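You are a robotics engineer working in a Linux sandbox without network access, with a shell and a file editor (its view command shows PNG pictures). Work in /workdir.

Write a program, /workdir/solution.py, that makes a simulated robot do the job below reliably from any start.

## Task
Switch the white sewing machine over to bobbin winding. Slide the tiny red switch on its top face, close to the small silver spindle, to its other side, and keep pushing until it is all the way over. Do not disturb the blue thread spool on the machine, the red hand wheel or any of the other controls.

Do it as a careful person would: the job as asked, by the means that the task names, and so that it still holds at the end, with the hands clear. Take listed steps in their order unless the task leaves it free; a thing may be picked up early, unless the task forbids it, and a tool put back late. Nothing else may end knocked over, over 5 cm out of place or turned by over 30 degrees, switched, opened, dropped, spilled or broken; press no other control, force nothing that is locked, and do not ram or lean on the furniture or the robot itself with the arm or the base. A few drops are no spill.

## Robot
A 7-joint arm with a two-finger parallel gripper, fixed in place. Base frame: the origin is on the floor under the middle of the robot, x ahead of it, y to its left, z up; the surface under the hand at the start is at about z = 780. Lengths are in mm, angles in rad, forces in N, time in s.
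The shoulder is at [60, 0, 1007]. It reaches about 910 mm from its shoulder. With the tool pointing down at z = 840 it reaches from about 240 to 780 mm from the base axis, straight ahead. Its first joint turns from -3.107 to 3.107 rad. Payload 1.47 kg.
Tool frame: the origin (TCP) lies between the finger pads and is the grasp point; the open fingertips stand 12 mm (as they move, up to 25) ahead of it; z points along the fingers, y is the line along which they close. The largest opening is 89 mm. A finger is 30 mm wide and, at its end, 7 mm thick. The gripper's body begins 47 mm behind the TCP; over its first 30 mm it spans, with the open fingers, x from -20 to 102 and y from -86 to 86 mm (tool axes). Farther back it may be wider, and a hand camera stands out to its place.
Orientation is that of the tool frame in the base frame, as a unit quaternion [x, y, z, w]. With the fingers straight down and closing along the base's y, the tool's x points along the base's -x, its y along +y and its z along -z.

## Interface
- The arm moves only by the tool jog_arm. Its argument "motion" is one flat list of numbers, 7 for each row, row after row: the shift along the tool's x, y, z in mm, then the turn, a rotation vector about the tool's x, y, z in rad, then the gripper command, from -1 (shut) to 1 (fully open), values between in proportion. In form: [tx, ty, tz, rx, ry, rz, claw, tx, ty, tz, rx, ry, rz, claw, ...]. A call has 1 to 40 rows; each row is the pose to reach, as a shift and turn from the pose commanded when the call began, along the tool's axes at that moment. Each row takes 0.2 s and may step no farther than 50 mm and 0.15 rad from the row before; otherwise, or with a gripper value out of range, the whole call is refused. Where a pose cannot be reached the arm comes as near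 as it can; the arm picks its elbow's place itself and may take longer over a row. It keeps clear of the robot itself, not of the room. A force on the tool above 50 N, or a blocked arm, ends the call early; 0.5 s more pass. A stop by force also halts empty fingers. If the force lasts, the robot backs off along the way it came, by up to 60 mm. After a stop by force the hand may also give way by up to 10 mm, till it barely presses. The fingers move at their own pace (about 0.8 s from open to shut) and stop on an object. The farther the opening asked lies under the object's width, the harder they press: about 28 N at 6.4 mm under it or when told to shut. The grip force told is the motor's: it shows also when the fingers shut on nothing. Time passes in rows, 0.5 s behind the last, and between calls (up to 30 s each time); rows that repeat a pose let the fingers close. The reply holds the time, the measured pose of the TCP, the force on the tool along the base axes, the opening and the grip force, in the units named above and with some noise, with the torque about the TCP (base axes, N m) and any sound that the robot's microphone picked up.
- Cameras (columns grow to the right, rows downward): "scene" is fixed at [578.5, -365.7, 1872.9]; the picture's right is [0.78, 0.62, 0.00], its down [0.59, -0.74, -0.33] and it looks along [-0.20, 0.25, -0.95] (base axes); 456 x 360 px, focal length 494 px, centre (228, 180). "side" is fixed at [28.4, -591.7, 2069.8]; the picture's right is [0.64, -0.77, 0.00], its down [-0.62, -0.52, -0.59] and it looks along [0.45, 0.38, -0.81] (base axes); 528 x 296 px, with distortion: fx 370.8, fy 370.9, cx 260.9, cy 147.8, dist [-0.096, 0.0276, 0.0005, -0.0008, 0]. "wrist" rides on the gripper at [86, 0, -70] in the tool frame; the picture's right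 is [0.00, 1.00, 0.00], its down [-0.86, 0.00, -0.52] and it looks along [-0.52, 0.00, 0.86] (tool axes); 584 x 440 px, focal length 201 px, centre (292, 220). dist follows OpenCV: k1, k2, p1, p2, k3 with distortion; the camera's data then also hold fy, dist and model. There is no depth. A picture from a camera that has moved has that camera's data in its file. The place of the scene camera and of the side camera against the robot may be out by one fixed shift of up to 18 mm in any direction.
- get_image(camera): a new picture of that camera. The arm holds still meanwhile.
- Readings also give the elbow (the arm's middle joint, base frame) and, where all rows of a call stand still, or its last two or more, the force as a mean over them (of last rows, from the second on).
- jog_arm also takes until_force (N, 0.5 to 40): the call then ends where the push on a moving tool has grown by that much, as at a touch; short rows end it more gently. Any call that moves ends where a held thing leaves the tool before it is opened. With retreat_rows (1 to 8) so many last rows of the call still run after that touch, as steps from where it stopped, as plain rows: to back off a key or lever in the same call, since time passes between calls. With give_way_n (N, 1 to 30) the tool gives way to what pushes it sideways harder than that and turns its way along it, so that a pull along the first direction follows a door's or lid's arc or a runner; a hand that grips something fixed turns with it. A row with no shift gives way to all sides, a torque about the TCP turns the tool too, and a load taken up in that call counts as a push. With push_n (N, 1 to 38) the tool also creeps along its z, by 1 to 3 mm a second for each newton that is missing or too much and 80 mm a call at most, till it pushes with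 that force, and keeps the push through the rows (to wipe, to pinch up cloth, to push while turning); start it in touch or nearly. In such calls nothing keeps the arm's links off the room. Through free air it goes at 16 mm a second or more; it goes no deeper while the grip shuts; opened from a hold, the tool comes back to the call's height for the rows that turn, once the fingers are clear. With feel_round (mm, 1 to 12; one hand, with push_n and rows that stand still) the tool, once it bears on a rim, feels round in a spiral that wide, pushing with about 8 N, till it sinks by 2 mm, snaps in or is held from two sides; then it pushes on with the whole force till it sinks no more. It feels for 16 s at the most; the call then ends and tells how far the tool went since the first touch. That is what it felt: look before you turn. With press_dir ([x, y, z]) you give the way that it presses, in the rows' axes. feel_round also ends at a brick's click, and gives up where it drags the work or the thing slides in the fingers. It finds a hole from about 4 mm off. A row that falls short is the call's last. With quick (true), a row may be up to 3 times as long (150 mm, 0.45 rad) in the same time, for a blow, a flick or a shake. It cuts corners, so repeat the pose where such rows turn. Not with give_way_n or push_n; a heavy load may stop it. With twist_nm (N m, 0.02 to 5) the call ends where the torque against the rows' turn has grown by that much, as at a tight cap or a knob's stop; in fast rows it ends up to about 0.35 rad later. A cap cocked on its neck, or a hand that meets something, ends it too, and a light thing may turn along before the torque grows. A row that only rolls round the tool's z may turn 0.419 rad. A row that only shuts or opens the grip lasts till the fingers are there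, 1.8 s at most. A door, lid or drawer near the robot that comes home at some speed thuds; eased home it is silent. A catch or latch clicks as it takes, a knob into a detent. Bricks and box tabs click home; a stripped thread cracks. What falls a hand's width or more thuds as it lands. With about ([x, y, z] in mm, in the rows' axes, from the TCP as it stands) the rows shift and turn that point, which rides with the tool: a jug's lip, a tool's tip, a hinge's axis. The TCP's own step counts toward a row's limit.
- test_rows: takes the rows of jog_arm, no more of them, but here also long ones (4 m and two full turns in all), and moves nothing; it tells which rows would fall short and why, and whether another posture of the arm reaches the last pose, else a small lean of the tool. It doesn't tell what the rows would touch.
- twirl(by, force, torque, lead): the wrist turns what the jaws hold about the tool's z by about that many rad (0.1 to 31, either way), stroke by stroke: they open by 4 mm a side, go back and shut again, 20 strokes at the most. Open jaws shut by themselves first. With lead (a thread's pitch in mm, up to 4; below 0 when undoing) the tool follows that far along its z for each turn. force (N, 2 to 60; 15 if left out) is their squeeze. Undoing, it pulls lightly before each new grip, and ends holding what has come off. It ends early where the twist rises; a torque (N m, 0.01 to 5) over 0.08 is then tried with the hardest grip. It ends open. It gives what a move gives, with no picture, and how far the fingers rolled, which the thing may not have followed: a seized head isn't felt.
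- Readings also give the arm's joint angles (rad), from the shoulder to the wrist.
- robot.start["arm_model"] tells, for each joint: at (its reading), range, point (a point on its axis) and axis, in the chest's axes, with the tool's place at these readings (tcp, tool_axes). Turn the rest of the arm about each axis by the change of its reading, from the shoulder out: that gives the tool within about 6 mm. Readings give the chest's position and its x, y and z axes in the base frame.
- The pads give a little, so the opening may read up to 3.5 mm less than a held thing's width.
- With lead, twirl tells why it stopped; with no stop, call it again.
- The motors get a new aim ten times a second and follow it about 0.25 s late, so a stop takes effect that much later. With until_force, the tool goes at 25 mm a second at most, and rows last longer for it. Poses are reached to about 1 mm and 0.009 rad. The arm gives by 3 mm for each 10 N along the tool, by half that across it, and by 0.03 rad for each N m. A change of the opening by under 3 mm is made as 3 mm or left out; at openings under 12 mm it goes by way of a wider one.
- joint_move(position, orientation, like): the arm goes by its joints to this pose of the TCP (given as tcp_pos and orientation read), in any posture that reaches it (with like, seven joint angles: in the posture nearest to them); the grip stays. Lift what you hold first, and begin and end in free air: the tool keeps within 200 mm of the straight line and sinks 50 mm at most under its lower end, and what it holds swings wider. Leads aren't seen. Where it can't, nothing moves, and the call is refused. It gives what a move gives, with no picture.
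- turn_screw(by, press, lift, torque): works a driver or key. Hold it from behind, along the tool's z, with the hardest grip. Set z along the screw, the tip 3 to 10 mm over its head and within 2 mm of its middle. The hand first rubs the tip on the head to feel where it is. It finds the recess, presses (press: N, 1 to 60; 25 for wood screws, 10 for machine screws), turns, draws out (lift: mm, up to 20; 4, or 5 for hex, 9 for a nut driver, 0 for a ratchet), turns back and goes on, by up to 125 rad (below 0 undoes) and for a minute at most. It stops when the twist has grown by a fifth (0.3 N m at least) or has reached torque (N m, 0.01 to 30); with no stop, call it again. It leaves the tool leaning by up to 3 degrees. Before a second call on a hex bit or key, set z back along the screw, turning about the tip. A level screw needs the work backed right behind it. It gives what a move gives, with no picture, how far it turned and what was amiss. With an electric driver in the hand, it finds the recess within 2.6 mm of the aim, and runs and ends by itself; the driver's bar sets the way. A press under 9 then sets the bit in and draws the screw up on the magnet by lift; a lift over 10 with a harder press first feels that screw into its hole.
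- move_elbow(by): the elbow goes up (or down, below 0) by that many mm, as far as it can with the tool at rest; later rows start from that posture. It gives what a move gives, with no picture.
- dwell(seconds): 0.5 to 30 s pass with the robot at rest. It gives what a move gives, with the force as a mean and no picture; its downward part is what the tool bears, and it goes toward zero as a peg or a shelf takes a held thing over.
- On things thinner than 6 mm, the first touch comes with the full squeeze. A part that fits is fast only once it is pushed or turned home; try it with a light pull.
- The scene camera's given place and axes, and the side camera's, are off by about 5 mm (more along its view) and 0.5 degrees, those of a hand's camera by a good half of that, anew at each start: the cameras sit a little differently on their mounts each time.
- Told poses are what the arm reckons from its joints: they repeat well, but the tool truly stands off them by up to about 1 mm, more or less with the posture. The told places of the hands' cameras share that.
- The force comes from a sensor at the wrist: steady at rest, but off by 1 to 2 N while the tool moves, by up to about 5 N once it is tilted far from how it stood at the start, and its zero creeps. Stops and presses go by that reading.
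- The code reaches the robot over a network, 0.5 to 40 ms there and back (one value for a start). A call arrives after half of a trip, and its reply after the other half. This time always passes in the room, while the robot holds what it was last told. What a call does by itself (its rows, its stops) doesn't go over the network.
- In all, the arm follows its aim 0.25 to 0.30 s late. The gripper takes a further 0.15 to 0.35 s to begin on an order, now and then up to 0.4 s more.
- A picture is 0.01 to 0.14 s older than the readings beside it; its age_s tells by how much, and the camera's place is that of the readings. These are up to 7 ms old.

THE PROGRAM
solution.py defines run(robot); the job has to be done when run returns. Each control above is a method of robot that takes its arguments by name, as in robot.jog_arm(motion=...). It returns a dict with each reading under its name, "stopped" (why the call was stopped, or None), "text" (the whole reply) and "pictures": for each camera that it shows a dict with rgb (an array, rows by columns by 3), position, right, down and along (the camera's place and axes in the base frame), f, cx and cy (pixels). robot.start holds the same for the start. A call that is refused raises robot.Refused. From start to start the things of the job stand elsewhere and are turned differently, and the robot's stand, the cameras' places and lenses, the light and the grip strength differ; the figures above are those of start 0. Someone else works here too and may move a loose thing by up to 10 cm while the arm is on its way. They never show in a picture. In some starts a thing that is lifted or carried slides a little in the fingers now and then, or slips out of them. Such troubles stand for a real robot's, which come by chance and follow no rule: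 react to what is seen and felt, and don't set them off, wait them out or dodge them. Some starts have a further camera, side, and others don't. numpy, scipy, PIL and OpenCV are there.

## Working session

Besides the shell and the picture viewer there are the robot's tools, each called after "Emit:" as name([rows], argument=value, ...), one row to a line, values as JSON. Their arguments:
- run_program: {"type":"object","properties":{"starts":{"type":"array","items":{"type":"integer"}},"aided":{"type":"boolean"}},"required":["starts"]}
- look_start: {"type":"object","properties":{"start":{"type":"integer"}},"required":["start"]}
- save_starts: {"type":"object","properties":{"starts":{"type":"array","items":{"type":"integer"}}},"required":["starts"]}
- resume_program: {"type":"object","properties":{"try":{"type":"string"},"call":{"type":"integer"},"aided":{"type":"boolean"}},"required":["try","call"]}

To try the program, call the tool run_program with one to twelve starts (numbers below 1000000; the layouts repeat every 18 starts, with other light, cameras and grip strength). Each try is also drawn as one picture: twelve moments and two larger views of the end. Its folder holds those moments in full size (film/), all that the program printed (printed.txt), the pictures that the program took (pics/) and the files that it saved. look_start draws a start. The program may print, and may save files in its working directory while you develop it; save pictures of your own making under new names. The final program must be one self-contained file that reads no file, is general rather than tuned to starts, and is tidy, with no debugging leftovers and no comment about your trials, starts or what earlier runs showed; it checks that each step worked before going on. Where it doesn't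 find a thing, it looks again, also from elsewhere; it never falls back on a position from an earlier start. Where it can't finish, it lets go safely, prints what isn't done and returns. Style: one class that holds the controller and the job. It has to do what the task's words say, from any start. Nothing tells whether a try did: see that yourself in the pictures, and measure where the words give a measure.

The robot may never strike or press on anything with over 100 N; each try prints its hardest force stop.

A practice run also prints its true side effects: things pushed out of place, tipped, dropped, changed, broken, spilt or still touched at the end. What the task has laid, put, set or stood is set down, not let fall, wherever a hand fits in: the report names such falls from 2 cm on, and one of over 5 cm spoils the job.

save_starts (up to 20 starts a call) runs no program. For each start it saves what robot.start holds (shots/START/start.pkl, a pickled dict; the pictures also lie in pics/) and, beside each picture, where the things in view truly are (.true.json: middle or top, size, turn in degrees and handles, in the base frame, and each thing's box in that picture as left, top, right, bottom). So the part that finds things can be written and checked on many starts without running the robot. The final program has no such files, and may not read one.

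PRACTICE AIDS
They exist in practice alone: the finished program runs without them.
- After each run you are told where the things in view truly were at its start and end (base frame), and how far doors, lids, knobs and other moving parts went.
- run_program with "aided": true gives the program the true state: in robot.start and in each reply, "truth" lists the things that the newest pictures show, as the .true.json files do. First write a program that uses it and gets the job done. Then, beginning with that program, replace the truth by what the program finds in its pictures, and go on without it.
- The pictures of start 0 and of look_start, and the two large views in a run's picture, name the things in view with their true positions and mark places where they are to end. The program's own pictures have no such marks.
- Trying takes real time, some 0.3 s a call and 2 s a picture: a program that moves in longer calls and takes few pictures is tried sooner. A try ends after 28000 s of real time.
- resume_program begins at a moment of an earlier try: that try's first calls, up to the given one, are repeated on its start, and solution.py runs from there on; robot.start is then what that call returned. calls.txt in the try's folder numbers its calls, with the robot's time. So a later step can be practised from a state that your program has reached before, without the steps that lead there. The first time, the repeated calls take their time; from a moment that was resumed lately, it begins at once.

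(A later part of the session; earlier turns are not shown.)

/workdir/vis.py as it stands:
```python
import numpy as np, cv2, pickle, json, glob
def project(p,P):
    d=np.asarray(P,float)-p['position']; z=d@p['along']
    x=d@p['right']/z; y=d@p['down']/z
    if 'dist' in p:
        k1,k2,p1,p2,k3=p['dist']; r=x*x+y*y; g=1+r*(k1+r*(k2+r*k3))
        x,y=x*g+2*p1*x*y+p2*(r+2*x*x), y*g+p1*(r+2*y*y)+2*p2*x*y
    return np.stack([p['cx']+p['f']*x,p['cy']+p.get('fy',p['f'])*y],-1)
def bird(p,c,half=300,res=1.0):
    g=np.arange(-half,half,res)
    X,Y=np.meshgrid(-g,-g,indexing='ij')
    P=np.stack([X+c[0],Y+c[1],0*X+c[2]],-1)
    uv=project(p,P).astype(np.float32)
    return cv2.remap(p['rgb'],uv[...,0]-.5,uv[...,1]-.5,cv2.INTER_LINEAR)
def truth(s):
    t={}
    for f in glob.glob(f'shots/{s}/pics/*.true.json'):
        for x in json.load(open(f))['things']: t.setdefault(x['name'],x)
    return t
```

Emit:
run_program(starts=[1,2,12,13,28,33,37,49], aided=true)

```text
start 1: the program ran to its end; ended at 14 s after 12 calls; force stops 0; side effects: none; picture: runs/006_start1/film.png
truly, at the start (base frame, mm): bobbin winder switch middle [550.0, -308.0, 1057.0], slid to 0.0 (shut 0.0, open 18.0); machine thread spool middle [592.0, -268.0, 1077.0], turned -36.0 degrees; stud press lever middle [375.0, 260.0, 1064.0], turned to -0.0 degrees (shut 0.0, open 42.0); sewing machine sew button middle [531.0, -70.0, 952.0], slid to -0.0 (shut 0.0, open 3.0); stud press ram middle [421.0, 260.0, 904.0], slid to -0.0 (shut 0.0, open 44.0)
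truly, at the end (base frame, mm): bobbin winder switch middle [550.0, -308.0, 1057.0], slid to 0.0 (shut 0.0, open 18.0); machine thread spool middle [592.0, -268.0, 1077.0], turned -36.0 degrees; bobbin winder spindle middle [586.0, -340.0, 1052.0], turned to 0.0 degrees (shut 0.0, open 360.0); sewing machine hand wheel middle [586.0, -404.0, 990.0], turned to 0.0 degrees (shut 0.0, open 360.0); sewing machine speed dial middle [506.0, -325.0, 940.0], turned to 0.0 degrees (shut 0.0, open 100.0); sewing machine middle [586.0, -195.0, 922.0], turned -90.0 degrees; sewing machine sew button middle [531.0, -70.0, 952.0], slid to -0.0 (shut 0.0, open 3.0); thread spool middle [807.0, -239.0, 1185.0], turned -96.0 degrees; thread spool middle [810.0, -304.0, 1185.0], turned -107.0 degrees; shirt button middle [802.0, -129.0, 1160.0], turned -85.0 degrees; sewing machine power switch middle [492.0, -360.0, 817.0], turned to -0.0 degrees (shut 0.0, open 18.0); thread spool middle [839.0, -188.0, 1185.0], turned -90.0 degrees; presser foot middle [569.0, -32.0, 904.0], slid to 13.7 (shut 0.0, open 14.0); ribbon reel middle [816.0, -471.0, 1167.0], turned -63.0 degrees; thread spool middle [850.0, -415.0, 1185.0], turned -83.0 degrees; shirt button middle [836.0, -91.0, 1160.0], turned -94.0 degrees
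truly, parts that move: bobbin winder switch slides from 0 (shut) to 18 (open) mm: 0 at the start, 0 to 0 on the way, 0 at the end; stud press lever turns from 0 (shut) to 42 (open) degrees: -0 at the start, -0 to -0 on the way, -0 at the end; sewing machine sew button slides from 0 (shut) to 3 (open) mm: -0 at the start, -0 to -0 on the way, -0 at the end; stud press ram slides from 0 (shut) to 44 (open) mm: -0 at the start, -0 to -0 on the way, -0 at the end; bobbin winder spindle turns from 0 (shut) to 360 (open) degrees: 0 at the start, 0 to 0 on the way, 0 at the end; sewing machine speed dial turns from 0 (shut) to 100 (open) degrees: 0 at the start, 0 to 0 on the way, 0 at the end; sewing machine hand wheel turns from 0 (shut) to 360 (open) degrees: 0 at the start, 0 to 0 on the way, 0 at the end; presser foot slides from 0 (shut) to 14 (open) mm: 13.7 at the start, 13.7 to 13.7 on the way, 13.7 at the end
{'stopped': None, 'every row is in reach': '', 'truth': [{'name': 'bobbin winder switch', 'centre': [550.0, -308.0, 1057.0], 'handles': [[550.0, -308.0, 1058.0]], 'moves': 'slides', 'axis': [0.0, -1.0, 0.0], 'now': 0.0, 'shut_open': [0.0, 18.0]}, {'name': 'machine thread spool', 'centre': [592.0, -268.0, 1077.0], 'size': [24.0, 23.0, 54.0], 'yaw': -36.0, 'tilt': 0, 'foot_top_z': [1050.0, 1104.0]}, {'name': 'stud press lever', 'centre': [375.0, 260.0, 1064.0], 'handles': [[321.0, 260.0, 1112.0]], 'moves': 'turns', 'axis': [0.0, -1.0, 0.0], 'pivot': [496.0, 260.0, 955.0], 'now': -0.0, 'shut_open': [0.0, 42.0]}, {'name': 'sewing machine sew button', 'centre': [531.0, -70.0, 952.0], 'handles': [[528.0, -70.0, 952.0]], 'moves': 'slides', 'axis': [1.0, 0.0, 0.0], 'now': -0.0, 'shut_open': [0.0, 3.0]}, {'name': 'stud press ram', 'centre': [421.0, 260.0, 904.0], 'moves':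 'slides', 'axis': [0.0, 0.0, -1.0], 'now': -0.0, 'shut_open': [0.0, 44.0]}], 'pictures': {}} every row is in reach
move [0.1 0.1 0.1] None [1.354, -0.545, -0.492, 1.445, -0.3, 2.164, -2.389]
time: 8.1
tcp_pos: [440.1, -308.0, 1217.0]
orientation: [0.0, 0.991, 0.0, 0.131]
force: [0.0, 0.0, -0.1]
ft_torque: [0.01, 0.0, 0.0]
finger_gap: 0.0
gripper_force: 22.6
joint angles: [-0.606, -0.028, -0.161, 1.412, 0.176, 1.567, 2.389]
elbow: [91.1, -32.2, 1300.8]
chest position: [0.1, 0.0, 1007.0]
chest axes: [[1.0, 0.0, 0.0], [0.0, 1.0, 0.0], [0.0, 0.0, 1.0]]
move [-0.5 -0.7 -1. ] None [-0.593, 0.243, -0.155, 1.29, 0.215, 1.419, 2.388]
move [0.4 0.9 0.3] None [-0.475, 0.031, -0.099, 1.559, 0.148, 1.333, 2.548]
move [-0.2 -0.8  0.6] None [-0.518, 0.145, -0.14, 1.442, 0.176, 1.36, 2.466]
move [-0.1  1.3 -0.5] None [-0.468, 0.096, -0.112, 1.597, 0.159, 1.232, 2.532]

start 2: the program ran to its end; ended at 9 s after 12 calls; force stops 0; side effects: none; picture: runs/006_start2/film.png
truly, at the start (base frame, mm): bobbin winder switch middle [550.0, -258.0, 1057.0], slid to 0.0 (shut 0.0, open 18.0); machine thread spool middle [636.0, -222.0, 1077.0], turned 106.0 degrees; bobbin winder spindle middle [586.0, -290.0, 1052.0], turned to 0.0 degrees (shut 0.0, open 360.0)
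truly, at the end (base frame, mm): bobbin winder switch middle [550.0, -258.0, 1057.0], slid to 0.0 (shut 0.0, open 18.0); machine thread spool middle [636.0, -222.0, 1077.0], turned 106.0 degrees; bobbin winder spindle middle [586.0, -290.0, 1052.0], turned to 0.0 degrees (shut 0.0, open 360.0); sewing machine hand wheel middle [586.0, -354.0, 990.0], turned to 0.0 degrees (shut 0.0, open 360.0); sewing machine speed dial middle [506.0, -275.0, 940.0], turned to 0.0 degrees (shut 0.0, open 100.0); sewing machine middle [586.0, -145.0, 922.0], turned -90.0 degrees; sewing machine sew button middle [531.0, -20.0, 952.0], slid to -0.0 (shut 0.0, open 3.0); thread spool middle [807.0, -189.0, 1185.0], turned -96.0 degrees; thread spool middle [810.0, -254.0, 1185.0], turned -107.0 degrees; shirt button middle [802.0, -79.0, 1160.0], turned -85.0 degrees; sewing machine power switch middle [492.0, -310.0, 817.0], turned to -0.0 degrees (shut 0.0, open 18.0); thread spool middle [839.0, -138.0, 1185.0], turned -90.0 degrees; presser foot middle [569.0, 18.0, 904.0], slid to 13.7 (shut 0.0, open 14.0); ribbon reel middle [816.0, -421.0, 1167.0], turned -63.0 degrees; thread spool middle [850.0, -365.0, 1185.0], turned -83.0 degrees; shirt button middle [783.0, -492.0, 1160.0], turned -101.0 degrees
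truly, parts that move: bobbin winder switch slides from 0 (shut) to 18 (open) mm: 0 at the start, 0 to 0 on the way, 0 at the end; bobbin winder spindle turns from 0 (shut) to 360 (open) degrees: 0 at the start, 0 to 0 on the way, 0 at the end; sewing machine speed dial turns from 0 (shut) to 100 (open) degrees: 0 at the start, 0 to 0 on the way, 0 at the end; sewing machine hand wheel turns from 0 (shut) to 360 (open) degrees: 0 at the start, 0 to 0 on the way, 0 at the end; sewing machine sew button slides from 0 (shut) to 3 (open) mm: -0 at the start, -0 to -0 on the way, -0 at the end; presser foot slides from 0 (shut) to 14 (open) mm: 13.7 at the start, 13.7 to 13.7 on the way, 13.7 at the end; sewing machine power switch turns from 0 (shut) to 18 (open) degrees: -0 at the start, -0 to -0 on the way, -0 at the end
{'stopped': None, 'every row is in reach': '', 'truth': [{'name': 'bobbin winder switch', 'centre': [550.0, -258.0, 1057.0], 'handles': [[550.0, -258.0, 1058.0]], 'moves': 'slides', 'axis': [0.0, -1.0, 0.0], 'now': 0.0, 'shut_open': [0.0, 18.0]}, {'name': 'machine thread spool', 'centre': [636.0, -222.0, 1077.0], 'size': [24.0, 23.0, 54.0], 'yaw': 106.0, 'tilt': 0, 'foot_top_z': [1050.0, 1104.0]}, {'name': 'bobbin winder spindle', 'centre': [586.0, -290.0, 1052.0], 'moves': 'turns', 'axis': [0.0, 0.0, 1.0], 'pivot': [586.0, -290.0, 1050.0], 'now': 0.0, 'shut_open': [0.0, 360.0]}], 'pictures': {}} every row is in reach
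move [ 0.  -0.1  0. ] None [-0.665, -0.3, 0.108, 1.218, 0.04, 2.222, 2.604]
time: 3.3
tcp_pos: [439.7, -257.7, 1217.3]
orientation: [0.0, 0.992, 0.003, 0.128]
force: [-0.1, 0.2, 0.0]
ft_torque: [-0.04, -0.01, -0.01]
finger_gap: 0.0
gripper_force: 20.9
joint angles: [-0.897, -0.14, 0.185, 1.529, 0.197, 1.559, 2.447]
elbow: [74.0, -1.9, 1304.0]
chest position: [0.1, 0.1, 1006.9]
chest axes: [[1.0, 0.0, 0.0], [0.0, 1.0, 0.0], [0.0, 0.0, 1.0]]
move [ 0.8 -1.  -0.2] None [-0.843, 0.117, 0.222, 1.457, 0.127, 1.353, 2.501]
move [-0.5  0.4  0.6] None [-0.763, -0.066, 0.269, 1.67, 0.143, 1.3, 2.627]
move [ 0.3 -0.7 -0.4] None [-0.785, 0.038, 0.232, 1.58, 0.133, 1.309, 2.566]
move [-0.4  0.5  0.1] None [-0.745, 0.005, 0.258, 1.707, 0.126, 1.199, 2.628]

start 12: the program ran to its end; ended at 11 s after 12 calls; force stops 0; side effects: none; picture: runs/006_start12/film.png
truly, at the start (base frame, mm): bobbin winder switch middle [550.0, -358.0, 1057.0], slid to 0.0 (shut 0.0, open 18.0); machine thread spool middle [616.0, -300.0, 1077.0], turned -180.0 degrees; stud press lever middle [375.0, 210.0, 1064.0], turned to -0.0 degrees (shut 0.0, open 42.0); sewing machine sew button middle [531.0, -120.0, 952.0], slid to -0.0 (shut 0.0, open 3.0)
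truly, at the end (base frame, mm): bobbin winder switch middle [550.0, -358.0, 1057.0], slid to 0.0 (shut 0.0, open 18.0); machine thread spool middle [616.0, -300.0, 1077.0], turned -180.0 degrees; bobbin winder spindle middle [586.0, -390.0, 1052.0], turned to 0.0 degrees (shut 0.0, open 360.0); sewing machine hand wheel middle [586.0, -454.0, 990.0], turned to 0.0 degrees (shut 0.0, open 360.0); sewing machine speed dial middle [506.0, -375.0, 940.0], turned to 0.0 degrees (shut 0.0, open 100.0); sewing machine middle [586.0, -245.0, 922.0], turned -90.0 degrees; sewing machine sew button middle [531.0, -120.0, 952.0], slid to -0.0 (shut 0.0, open 3.0); thread spool middle [807.0, -289.0, 1185.0], turned -96.0 degrees; thread spool middle [810.0, -354.0, 1185.0], turned -107.0 degrees; shirt button middle [802.0, -179.0, 1160.0], turned -85.0 degrees; sewing machine power switch middle [492.0, -410.0, 817.0], turned to -0.0 degrees (shut 0.0, open 18.0); thread spool middle [839.0, -238.0, 1185.0], turned -90.0 degrees; presser foot middle [569.0, -82.0, 904.0], slid to 13.7 (shut 0.0, open 14.0); ribbon reel middle [816.0, -521.0, 1167.0], turned -63.0 degrees; thread spool middle [850.0, -465.0, 1185.0], turned -83.0 degrees; shirt button middle [836.0, -141.0, 1160.0], turned -94.0 degrees
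truly, parts that move: bobbin winder switch slides from 0 (shut) to 18 (open) mm: 0 at the start, 0 to 0 on the way, 0 at the end; stud press lever turns from 0 (shut) to 42 (open) degrees: -0 at the start, -0 to -0 on the way, -0 at the end; sewing machine sew button slides from 0 (shut) to 3 (open) mm: -0 at the start, -0 to -0 on the way, -0 at the end; bobbin winder spindle turns from 0 (shut) to 360 (open) degrees: 0 at the start, 0 to 0 on the way, 0 at the end; sewing machine speed dial turns from 0 (shut) to 100 (open) degrees: 0 at the start, 0 to 0 on the way, 0 at the end; sewing machine hand wheel turns from 0 (shut) to 360 (open) degrees: 0 at the start, 0 to 0 on the way, 0 at the end; presser foot slides from 0 (shut) to 14 (open) mm: 13.7 at the start, 13.7 to 13.7 on the way, 13.7 at the end; sewing machine power switch turns from 0 (shut) to 18 (open) degrees: -0 at the start, -0 to -0 on the way, -0 at the end
{'stopped': None, 'every row is in reach': '', 'truth': [{'name': 'bobbin winder switch', 'centre': [550.0, -358.0, 1057.0], 'handles': [[550.0, -358.0, 1058.0]], 'moves': 'slides', 'axis': [0.0, -1.0, 0.0], 'now': 0.0, 'shut_open': [0.0, 18.0]}, {'name': 'machine thread spool', 'centre': [616.0, -300.0, 1077.0], 'size': [24.0, 23.0, 54.0], 'yaw': -180.0, 'tilt': 0, 'foot_top_z': [1050.0, 1104.0]}, {'name': 'stud press lever', 'centre': [375.0, 210.0, 1064.0], 'handles': [[321.0, 210.0, 1112.0]], 'moves': 'turns', 'axis': [0.0, -1.0, 0.0], 'pivot': [496.0, 210.0, 955.0], 'now': -0.0, 'shut_open': [0.0, 42.0]}, {'name': 'sewing machine sew button', 'centre': [531.0, -120.0, 952.0], 'handles': [[528.0, -120.0, 952.0]], 'moves': 'slides', 'axis': [1.0, 0.0, 0.0], 'now': -0.0, 'shut_open': [0.0, 3.0]}], 'pictures': {}} every row is in reach
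move [-0.1 -0.1 -0.1] None [-0.737, -0.464, 0.318, 1.461, 0.162, 2.119, 2.779]
time: 4.3
tcp_pos: [440.1, -357.2, 1218.0]
orientation: [0.0, 0.992, 0.001, 0.13]
force: [0.1, 0.1, 0.0]
ft_torque: [0.0, 0.0, -0.01]
finger_gap: 0.0
gripper_force: 17.9
joint angles: [-0.853, 0.115, 0.007, 1.232, 0.194, 1.62, 2.321]
elbow: [117.2, -65.2, 1291.8]
chest position: [0.0, 0.0, 1007.0]
chest axes: [[1.0, 0.0, 0.0], [0.0, 1.0, 0.0], [0.0, 0.0, 1.0]]
move [-0.6 -1.2 -0.3] None [-0.799, 0.401, 0.016, 1.058, 0.178, 1.497, 2.361]
move [-0.1 -0.2 -0.7] None [-0.689, 0.14, 0.038, 1.424, 0.148, 1.37, 2.473]
move [ 0.3  0.4 -0.4] None [-0.726, 0.26, 0.01, 1.292, 0.175, 1.395, 2.409]
move [-0.2  0.1 -0.1] None [-0.679, 0.206, 0.026, 1.452, 0.162, 1.278, 2.454]

start 13: the program ran to its end; ended at 10 s after 12 calls; force stops 0; side effects: none; picture: runs/006_start13/film.png
truly, at the start (base frame, mm): bobbin winder switch middle [600.0, -308.0, 1057.0], slid to 0.0 (shut 0.0, open 18.0); machine thread spool middle [666.0, -250.0, 1077.0], turned -180.0 degrees; stud press lever middle [425.0, 260.0, 1064.0], turned to -0.0 degrees (shut 0.0, open 42.0); sewing machine sew button middle [581.0, -70.0, 952.0], slid to -0.0 (shut 0.0, open 3.0)
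truly, at the end (base frame, mm): bobbin winder switch middle [600.0, -308.0, 1057.0], slid to 0.0 (shut 0.0, open 18.0); machine thread spool middle [666.0, -250.0, 1077.0], turned -180.0 degrees; bobbin winder spindle middle [636.0, -340.0, 1052.0], turned to 0.0 degrees (shut 0.0, open 360.0); sewing machine hand wheel middle [636.0, -404.0, 990.0], turned to 0.0 degrees (shut 0.0, open 360.0); sewing machine speed dial middle [556.0, -325.0, 940.0], turned to 0.0 degrees (shut 0.0, open 100.0); sewing machine middle [636.0, -195.0, 922.0], turned -90.0 degrees; sewing machine sew button middle [581.0, -70.0, 952.0], slid to -0.0 (shut 0.0, open 3.0); thread spool middle [857.0, -239.0, 1185.0], turned -96.0 degrees; thread spool middle [860.0, -304.0, 1185.0], turned -107.0 degrees; shirt button middle [852.0, -129.0, 1160.0], turned -85.0 degrees; sewing machine power switch middle [542.0, -360.0, 817.0], turned to -0.0 degrees (shut 0.0, open 18.0); thread spool middle [889.0, -188.0, 1185.0], turned -90.0 degrees; presser foot middle [619.0, -32.0, 904.0], slid to 13.7 (shut 0.0, open 14.0); ribbon reel middle [866.0, -471.0, 1167.0], turned -63.0 degrees; thread spool middle [900.0, -415.0, 1185.0], turned -83.0 degrees; shirt button middle [886.0, -91.0, 1160.0], turned -94.0 degrees
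truly, parts that move: bobbin winder switch slides from 0 (shut) to 18 (open) mm: 0 at the start, 0 to 0 on the way, 0 at the end; stud press lever turns from 0 (shut) to 42 (open) degrees: -0 at the start, -0 to -0 on the way, -0 at the end; sewing machine sew button slides from 0 (shut) to 3 (open) mm: -0 at the start, -0 to -0 on the way, -0 at the end; bobbin winder spindle turns from 0 (shut) to 360 (open) degrees: 0 at the start, 0 to 0 on the way, 0 at the end; sewing machine speed dial turns from 0 (shut) to 100 (open) degrees: 0 at the start, 0 to 0 on the way, 0 at the end; sewing machine hand wheel turns from 0 (shut) to 360 (open) degrees: 0 at the start, 0 to 0 on the way, 0 at the end; sewing machine power switch turns from 0 (shut) to 18 (open) degrees: -0 at the start, -0 to -0 on the way, -0 at the end; presser foot slides from 0 (shut) to 14 (open) mm: 13.7 at the start, 13.7 to 13.7 on the way, 13.7 at the end
{'stopped': None, 'every row is in reach': '', 'truth': [{'name': 'bobbin winder switch', 'centre': [600.0, -308.0, 1057.0], 'handles': [[600.0, -308.0, 1058.0]], 'moves': 'slides', 'axis': [0.0, -1.0, 0.0], 'now': 0.0, 'shut_open': [0.0, 18.0]}, {'name': 'machine thread spool', 'centre': [666.0, -250.0, 1077.0], 'size': [24.0, 23.0, 54.0], 'yaw': -180.0, 'tilt': 0, 'foot_top_z': [1050.0, 1104.0]}, {'name': 'stud press lever', 'centre': [425.0, 260.0, 1064.0], 'handles': [[371.0, 260.0, 1112.0]], 'moves': 'turns', 'axis': [0.0, -1.0, 0.0], 'pivot': [546.0, 260.0, 955.0], 'now': -0.0, 'shut_open': [0.0, 42.0]}, {'name': 'sewing machine sew button', 'centre': [581.0, -70.0, 952.0], 'handles': [[578.0, -70.0, 952.0]], 'moves': 'slides', 'axis': [1.0, 0.0, 0.0], 'now': -0.0, 'shut_open': [0.0, 3.0]}], 'pictures': {}} every row is in reach
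move [-0.3 -0.1  0. ] None [-1.796, -0.724, 0.578, 1.412, 0.508, 2.302, 2.154]
time: 4.0
tcp_pos: [490.5, -308.3, 1217.3]
orientation: [0.0, 0.992, 0.002, 0.13]
force: [0.2, 0.4, 0.3]
ft_torque: [-0.05, 0.03, -0.01]
finger_gap: 0.0
gripper_force: 21.4
joint angles: [-0.649, 0.12, -0.058, 1.234, 0.178, 1.588, 2.456]
elbow: [128.0, -54.8, 1292.0]
chest position: [-0.1, -0.2, 1007.0]
chest axes: [[1.0, 0.0001, 0.0], [-0.0001, 1.0, 0.0], [0.0, 0.0, 1.0]]
move [ 0.  -0.2 -0.7] None [-0.625, 0.422, -0.054, 1.031, 0.182, 1.485, 2.47]
move [-0.2  0.5  0.6] None [-0.494, 0.188, -0.031, 1.361, 0.131, 1.363, 2.611]
move [ 0.2  0.  -0.8] None [-0.546, 0.298, -0.058, 1.244, 0.169, 1.384, 2.527]
move [ 0.3 -0.2  0.5] None [-0.492, 0.26, -0.044, 1.382, 0.152, 1.276, 2.578]

start 28: the program ran to its end; ended at 9 s after 12 calls; force stops 0; side effects: none; picture: runs/006_start28/film.png
truly, at the start (base frame, mm): bobbin winder switch middle [549.0, -358.0, 1057.0], slid to 0.0 (shut 0.0, open 18.0); machine thread spool middle [616.0, -300.0, 1077.0], turned 180.0 degrees
truly, at the end (base frame, mm): bobbin winder switch middle [549.0, -358.0, 1057.0], slid to 0.0 (shut 0.0, open 18.0); machine thread spool middle [616.0, -300.0, 1077.0], turned 180.0 degrees; bobbin winder spindle middle [586.0, -390.0, 1052.0], turned to 0.0 degrees (shut 0.0, open 360.0); sewing machine hand wheel middle [586.0, -454.0, 990.0], turned to 0.0 degrees (shut 0.0, open 360.0); sewing machine speed dial middle [506.0, -375.0, 940.0], turned to 0.0 degrees (shut 0.0, open 100.0); sewing machine middle [586.0, -245.0, 922.0], turned -90.0 degrees; sewing machine sew button middle [531.0, -120.0, 952.0], slid to -0.0 (shut 0.0, open 3.0); thread spool middle [807.0, -290.0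, 1185.0], turned -96.0 degrees; thread spool middle [810.0, -354.0, 1185.0], turned -107.0 degrees; shirt button middle [802.0, -179.0, 1160.0], turned -85.0 degrees; sewing machine power switch middle [491.0, -410.0, 817.0], turned to -0.0 degrees (shut 0.0, open 18.0); thread spool middle [839.0, -239.0, 1185.0], turned -90.0 degrees; presser foot middle [569.0, -82.0, 904.0], slid to 13.7 (shut 0.0, open 14.0); ribbon reel middle [816.0, -522.0, 1167.0], turned -63.0 degrees; thread spool middle [849.0, -465.0, 1185.0], turned -83.0 degrees; shirt button middle [836.0, -142.0, 1160.0], turned -94.0 degrees
truly, parts that move: bobbin winder switch slides from 0 (shut) to 18 (open) mm: 0 at the start, 0 to 0 on the way, 0 at the end; bobbin winder spindle turns from 0 (shut) to 360 (open) degrees: 0 at the start, 0 to 0 on the way, 0 at the end; sewing machine speed dial turns from 0 (shut) to 100 (open) degrees: 0 at the start, 0 to 0 on the way, 0 at the end; sewing machine hand wheel turns from 0 (shut) to 360 (open) degrees: 0 at the start, 0 to 0 on the way, 0 at the end; sewing machine sew button slides from 0 (shut) to 3 (open) mm: -0 at the start, -0 to -0 on the way, -0 at the end; presser foot slides from 0 (shut) to 14 (open) mm: 13.7 at the start, 13.7 to 13.7 on the way, 13.7 at the end; sewing machine power switch turns from 0 (shut) to 18 (open) degrees: -0 at the start, -0 to -0 on the way, -0 at the end
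{'stopped': None, 'every row is in reach': '', 'truth': [{'name': 'bobbin winder switch', 'centre': [549.0, -358.0, 1057.0], 'handles': [[550.0, -358.0, 1058.0]], 'moves': 'slides', 'axis': [0.0, -1.0, 0.0], 'now': 0.0, 'shut_open': [0.0, 18.0]}, {'name': 'machine thread spool', 'centre': [616.0, -300.0, 1077.0], 'size': [24.0, 23.0, 54.0], 'yaw': 180.0, 'tilt': 0, 'foot_top_z': [1050.0, 1104.0]}], 'pictures': {}} every row is in reach
move [0.  0.  0.1] None [-1.185, -0.237, 0.007, 1.189, 0.003, 2.19, 1.96]
time: 3.4
tcp_pos: [439.8, -357.4, 1217.4]
orientation: [0.0, 0.992, 0.002, 0.128]
force: [-0.1, 0.2, 0.2]
ft_torque: [-0.02, 0.03, 0.01]
finger_gap: 0.0
gripper_force: 22.9
joint angles: [-0.73, 0.12, -0.134, 1.227, 0.213, 1.627, 2.309]
elbow: [119.9, -62.8, 1292.1]
chest position: [0.0, 0.0, 1007.1]
chest axes: [[1.0, 0.0001, 0.0], [-0.0001, 1.0, 0.0], [0.0, 0.0, 1.0]]
move [-0.2 -0.9 -0.1] None [-0.705, 0.396, -0.124, 1.068, 0.237, 1.497, 2.33]
move [-0.1  0.2  0. ] None [-0.572, 0.133, -0.096, 1.435, 0.176, 1.367, 2.457]
move [-0.4 -0.7 -0.7] None [-0.621, 0.265, -0.126, 1.285, 0.211, 1.408, 2.386]
move [0.3 0.9 0.9] None [-0.562, 0.209, -0.106, 1.445, 0.188, 1.292, 2.44]

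start 33: the program ran to its end; ended at 9 s after 12 calls; force stops 0; side effects: none; picture: runs/006_start33/film.png
truly, at the start (base frame, mm): bobbin winder switch middle [549.0, -358.0, 1057.0], slid to 0.0 (shut 0.0, open 18.0); machine thread spool middle [616.0, -300.0, 1077.0], turned 180.0 degrees
truly, at the end (base frame, mm): bobbin winder switch middle [549.0, -358.0, 1057.0], slid to 0.0 (shut 0.0, open 18.0); machine thread spool middle [616.0, -300.0, 1077.0], turned 180.0 degrees; bobbin winder spindle middle [586.0, -390.0, 1052.0], turned to 0.0 degrees (shut 0.0, open 360.0); sewing machine hand wheel middle [586.0, -454.0, 990.0], turned to 0.0 degrees (shut 0.0, open 360.0); sewing machine speed dial middle [506.0, -375.0, 940.0], turned to 0.0 degrees (shut 0.0, open 100.0); sewing machine middle [586.0, -245.0, 922.0], turned -90.0 degrees; sewing machine sew button middle [531.0, -120.0, 952.0], slid to -0.0 (shut 0.0, open 3.0); thread spool middle [807.0, -290.0, 1185.0], turned -96.0 degrees; thread spool middle [810.0, -354.0, 1185.0], turned -107.0 degrees; shirt button middle [802.0, -179.0, 1160.0], turned -85.0 degrees; sewing machine power switch middle [491.0, -410.0, 817.0], turned to -0.0 degrees (shut 0.0, open 18.0); thread spool middle [839.0, -239.0, 1185.0], turned -90.0 degrees; presser foot middle [569.0, -82.0, 904.0], slid to 13.7 (shut 0.0, open 14.0); ribbon reel middle [816.0, -522.0, 1167.0], turned -63.0 degrees; thread spool middle [849.0, -465.0, 1185.0], turned -83.0 degrees; shirt button middle [782.0, -592.0, 1160.0], turned -101.0 degrees
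truly, parts that move: bobbin winder switch slides from 0 (shut) to 18 (open) mm: 0 at the start, 0 to 0 on the way, 0 at the end; bobbin winder spindle turns from 0 (shut) to 360 (open) degrees: 0 at the start, 0 to 0 on the way, 0 at the end; sewing machine speed dial turns from 0 (shut) to 100 (open) degrees: 0 at the start, 0 to 0 on the way, 0 at the end; sewing machine hand wheel turns from 0 (shut) to 360 (open) degrees: 0 at the start, 0 to 0 on the way, 0 at the end; sewing machine sew button slides from 0 (shut) to 3 (open) mm: -0 at the start, -0 to -0 on the way, -0 at the end; presser foot slides from 0 (shut) to 14 (open) mm: 13.7 at the start, 13.7 to 13.7 on the way, 13.7 at the end; sewing machine power switch turns from 0 (shut) to 18 (open) degrees: -0 at the start, -0 to -0 on the way, -0 at the end
{'stopped': None, 'every row is in reach': '', 'truth': [{'name': 'bobbin winder switch', 'centre': [549.0, -358.0, 1057.0], 'handles': [[550.0, -358.0, 1058.0]], 'moves': 'slides', 'axis': [0.0, -1.0, 0.0], 'now': 0.0, 'shut_open': [0.0, 18.0]}, {'name': 'machine thread spool', 'centre': [616.0, -300.0, 1077.0], 'size': [24.0, 23.0, 54.0], 'yaw': 180.0, 'tilt': 0, 'foot_top_z': [1050.0, 1104.0]}], 'pictures': {}} every row is in reach
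move [ 0.  -0.1  0. ] None [-1.047, -0.288, 0.017, 1.271, 0.009, 2.159, 2.115]
time: 3.4
tcp_pos: [439.8, -357.6, 1216.4]
orientation: [0.0, 0.992, 0.002, 0.128]
force: [0.4, -0.2, 0.0]
ft_torque: [0.04, 0.04, 0.01]
finger_gap: 0.0
gripper_force: 23.2
joint angles: [-0.733, 0.117, -0.133, 1.234, 0.213, 1.623, 2.307]
elbow: [119.0, -63.1, 1292.0]
chest position: [0.2, 0.1, 1007.1]
chest axes: [[1.0, 0.0001, 0.0], [-0.0001, 1.0, 0.0], [0.0, 0.0, 1.0]]
move [-0.6 -1.2  0.6] None [-0.707, 0.396, -0.122, 1.066, 0.236, 1.499, 2.33]
move [-0.3  0.9  0.2] None [-0.574, 0.129, -0.093, 1.436, 0.175, 1.367, 2.459]
move [0.3 0.  0. ] None [-0.621, 0.264, -0.122, 1.285, 0.211, 1.407, 2.389]
move [ 0.  -0.1  0. ] None [-0.567, 0.209, -0.105, 1.447, 0.19, 1.288, 2.438]

start 37: the program ran to its end; ended at 9 s after 12 calls; force stops 0; side effects: none; picture: runs/006_start37/film.png
truly, at the start (base frame, mm): bobbin winder switch middle [549.0, -308.0, 1057.0], slid to 0.0 (shut 0.0, open 18.0); machine thread spool middle [592.0, -268.0, 1077.0], turned -36.0 degrees
truly, at the end (base frame, mm): bobbin winder switch middle [549.0, -308.0, 1057.0], slid to 0.0 (shut 0.0, open 18.0); machine thread spool middle [592.0, -268.0, 1077.0], turned -36.0 degrees; bobbin winder spindle middle [586.0, -340.0, 1052.0], turned to 0.0 degrees (shut 0.0, open 360.0); sewing machine hand wheel middle [586.0, -404.0, 990.0], turned to 0.0 degrees (shut 0.0, open 360.0); sewing machine speed dial middle [506.0, -325.0, 940.0], turned to 0.0 degrees (shut 0.0, open 100.0); sewing machine middle [586.0, -195.0, 922.0], turned -90.0 degrees; sewing machine sew button middle [531.0, -70.0, 952.0], slid to -0.0 (shut 0.0, open 3.0); thread spool middle [807.0, -240.0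, 1185.0], turned -96.0 degrees; thread spool middle [810.0, -304.0, 1185.0], turned -107.0 degrees; shirt button middle [802.0, -129.0, 1160.0], turned -85.0 degrees; sewing machine power switch middle [491.0, -360.0, 817.0], turned to -0.0 degrees (shut 0.0, open 18.0); thread spool middle [839.0, -189.0, 1185.0], turned -90.0 degrees; presser foot middle [569.0, -32.0, 904.0], slid to 13.7 (shut 0.0, open 14.0); ribbon reel middle [816.0, -472.0, 1167.0], turned -63.0 degrees; thread spool middle [849.0, -415.0, 1185.0], turned -83.0 degrees; shirt button middle [782.0, -542.0, 1160.0], turned -101.0 degrees
truly, parts that move: bobbin winder switch slides from 0 (shut) to 18 (open) mm: 0 at the start, 0 to 0 on the way, 0 at the end; bobbin winder spindle turns from 0 (shut) to 360 (open) degrees: 0 at the start, 0 to 0 on the way, 0 at the end; sewing machine speed dial turns from 0 (shut) to 100 (open) degrees: 0 at the start, 0 to 0 on the way, 0 at the end; sewing machine hand wheel turns from 0 (shut) to 360 (open) degrees: 0 at the start, 0 to 0 on the way, 0 at the end; sewing machine sew button slides from 0 (shut) to 3 (open) mm: -0 at the start, -0 to -0 on the way, -0 at the end; presser foot slides from 0 (shut) to 14 (open) mm: 13.7 at the start, 13.7 to 13.7 on the way, 13.7 at the end; sewing machine power switch turns from 0 (shut) to 18 (open) degrees: -0 at the start, -0 to -0 on the way, -0 at the end
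{'stopped': None, 'every row is in reach': '', 'truth': [{'name': 'bobbin winder switch', 'centre': [549.0, -308.0, 1057.0], 'handles': [[550.0, -308.0, 1058.0]], 'moves': 'slides', 'axis': [0.0, -1.0, 0.0], 'now': 0.0, 'shut_open': [0.0, 18.0]}, {'name': 'machine thread spool', 'centre': [592.0, -268.0, 1077.0], 'size': [24.0, 23.0, 54.0], 'yaw': -36.0, 'tilt': 0, 'foot_top_z': [1050.0, 1104.0]}], 'pictures': {}} every row is in reach
move [-0.2  0.1 -0.2] None [-1.143, -0.339, 0.0, 1.401, 0.002, 2.077, 2.004]
time: 3.3
tcp_pos: [439.6, -307.1, 1216.5]
orientation: [-0.001, 0.992, 0.001, 0.128]
force: [0.1, 0.4, 0.3]
ft_torque: [-0.08, 0.03, -0.01]
finger_gap: 0.0
gripper_force: 21.4
joint angles: [-0.969, -0.028, 0.192, 1.41, 0.185, 1.573, 2.382]
elbow: [93.1, -30.0, 1301.3]
chest position: [0.3, -0.1, 1006.9]
chest axes: [[1.0, 0.0001, 0.0], [-0.0001, 1.0, 0.0], [0.0, 0.0, 1.0]]
move [ 0.3 -1.1  0.3] None [-0.892, 0.246, 0.215, 1.286, 0.113, 1.412, 2.445]
move [-0.3  0.1  0.6] None [-0.817, 0.028, 0.246, 1.562, 0.136, 1.333, 2.553]
move [-0.9 -0.7 -0.2] None [-0.838, 0.133, 0.213, 1.466, 0.127, 1.335, 2.496]
move [0.8 0.7 0. ] None [-0.794, 0.099, 0.234, 1.595, 0.122, 1.23, 2.552]

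start 49: the program ran to its end; ended at 9 s after 12 calls; force stops 0; side effects: none; picture: runs/006_start49/film.png
truly, at the start (base frame, mm): bobbin winder switch middle [599.0, -308.0, 1057.0], slid to 0.0 (shut 0.0, open 18.0); machine thread spool middle [666.0, -250.0, 1077.0], turned 180.0 degrees
truly, at the end (base frame, mm): bobbin winder switch middle [599.0, -308.0, 1057.0], slid to 0.0 (shut 0.0, open 18.0); machine thread spool middle [666.0, -250.0, 1077.0], turned 180.0 degrees; bobbin winder spindle middle [636.0, -340.0, 1052.0], turned to 0.0 degrees (shut 0.0, open 360.0); sewing machine hand wheel middle [636.0, -404.0, 990.0], turned to 0.0 degrees (shut 0.0, open 360.0); sewing machine speed dial middle [556.0, -325.0, 940.0], turned to 0.0 degrees (shut 0.0, open 100.0); sewing machine middle [636.0, -195.0, 922.0], turned -90.0 degrees; sewing machine sew button middle [581.0, -70.0, 952.0], slid to -0.0 (shut 0.0, open 3.0); thread spool middle [857.0, -240.0, 1185.0], turned -96.0 degrees; thread spool middle [860.0, -304.0, 1185.0], turned -107.0 degrees; shirt button middle [852.0, -129.0, 1160.0], turned -85.0 degrees; sewing machine power switch middle [541.0, -360.0, 817.0], turned to -0.0 degrees (shut 0.0, open 18.0); thread spool middle [889.0, -189.0, 1185.0], turned -90.0 degrees; presser foot middle [619.0, -32.0, 904.0], slid to 13.7 (shut 0.0, open 14.0); ribbon reel middle [866.0, -472.0, 1167.0], turned -63.0 degrees; thread spool middle [899.0, -415.0, 1185.0], turned -83.0 degrees; shirt button middle [886.0, -92.0, 1160.0], turned -94.0 degrees
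truly, parts that move: bobbin winder switch slides from 0 (shut) to 18 (open) mm: 0 at the start, 0 to 0 on the way, 0 at the end; bobbin winder spindle turns from 0 (shut) to 360 (open) degrees: 0 at the start, 0 to 0 on the way, 0 at the end; sewing machine speed dial turns from 0 (shut) to 100 (open) degrees: 0 at the start, 0 to 0 on the way, 0 at the end; sewing machine hand wheel turns from 0 (shut) to 360 (open) degrees: 0 at the start, 0 to 0 on the way, 0 at the end; sewing machine sew button slides from 0 (shut) to 3 (open) mm: -0 at the start, -0 to -0 on the way, -0 at the end; presser foot slides from 0 (shut) to 14 (open) mm: 13.7 at the start, 13.7 to 13.7 on the way, 13.7 at the end; sewing machine power switch turns from 0 (shut) to 18 (open) degrees: -0 at the start, -0 to -0 on the way, -0 at the end
{'stopped': None, 'every row is in reach': '', 'truth': [{'name': 'bobbin winder switch', 'centre': [599.0, -308.0, 1057.0], 'handles': [[600.0, -308.0, 1058.0]], 'moves': 'slides', 'axis': [0.0, -1.0, 0.0], 'now': 0.0, 'shut_open': [0.0, 18.0]}, {'name': 'machine thread spool', 'centre': [666.0, -250.0, 1077.0], 'size': [24.0, 23.0, 54.0], 'yaw': 180.0, 'tilt': 0, 'foot_top_z': [1050.0, 1104.0]}], 'pictures': {}} every row is in reach
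move [0.1 0.  0. ] None [-1.347, -0.305, 0.002, 1.374, 0.0, 2.072, 1.798]
time: 3.6
tcp_pos: [489.6, -307.3, 1216.8]
orientation: [0.001, 0.992, 0.0, 0.127]
force: [0.3, 0.6, 0.3]
ft_torque: [-0.08, 0.05, -0.01]
finger_gap: 0.0
gripper_force: 22.2
joint angles: [-0.756, 0.117, 0.068, 1.239, 0.152, 1.587, 2.471]
elbow: [125.0, -57.0, 1292.0]
chest position: [0.1, 0.2, 1007.0]
chest axes: [[1.0, 0.0001, -0.0001], [-0.0001, 1.0, 0.0], [0.0001, 0.0, 1.0]]
move [-0.4 -1.2  0.3] None [-0.709, 0.414, 0.066, 1.045, 0.133, 1.47, 2.494]
move [-0.1  0.8  0.5] None [-0.602, 0.183, 0.091, 1.372, 0.113, 1.356, 2.618]
move [ 0.2  0.1 -0.6] None [-0.639, 0.304, 0.061, 1.234, 0.126, 1.393, 2.546]
move [0.  0.4 0.6] None [-0.588, 0.253, 0.073, 1.395, 0.115, 1.267, 2.602]
```

```bash
cd /workdir; cat > crops2.py <<'E'
from vis import *
from PIL import Image
T=[]
for s in (1,2,12,13,28,33,37,49):
    sw=np.array(truth(s)['bobbin winder switch']['centre'])
    row=[]
    for k in range(1,6):
        v=pickle.load(open(f'runs/006_start{s}/v{k}.pkl','rb'))['pictures']['wrist']
        u=np.rint(project(v,sw)).astype(int)
        row.append(cv2.resize(v['rgb'][u[1]-25:u[1]+25,u[0]-25:u[0]+25],None,fx=4,fy=4,interpolation=0))
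    v=pickle.load(open(f'runs/006_start{s}/v2.pkl','rb'))['pictures']['wrist']
    row.append(v['rgb'][120:320,220:520])
    T.append(np.hstack(row))
Image.fromarray(np.vstack(T)).save('pics/a.png')
E
python3 crops2.py
```

```text
(no output)
```

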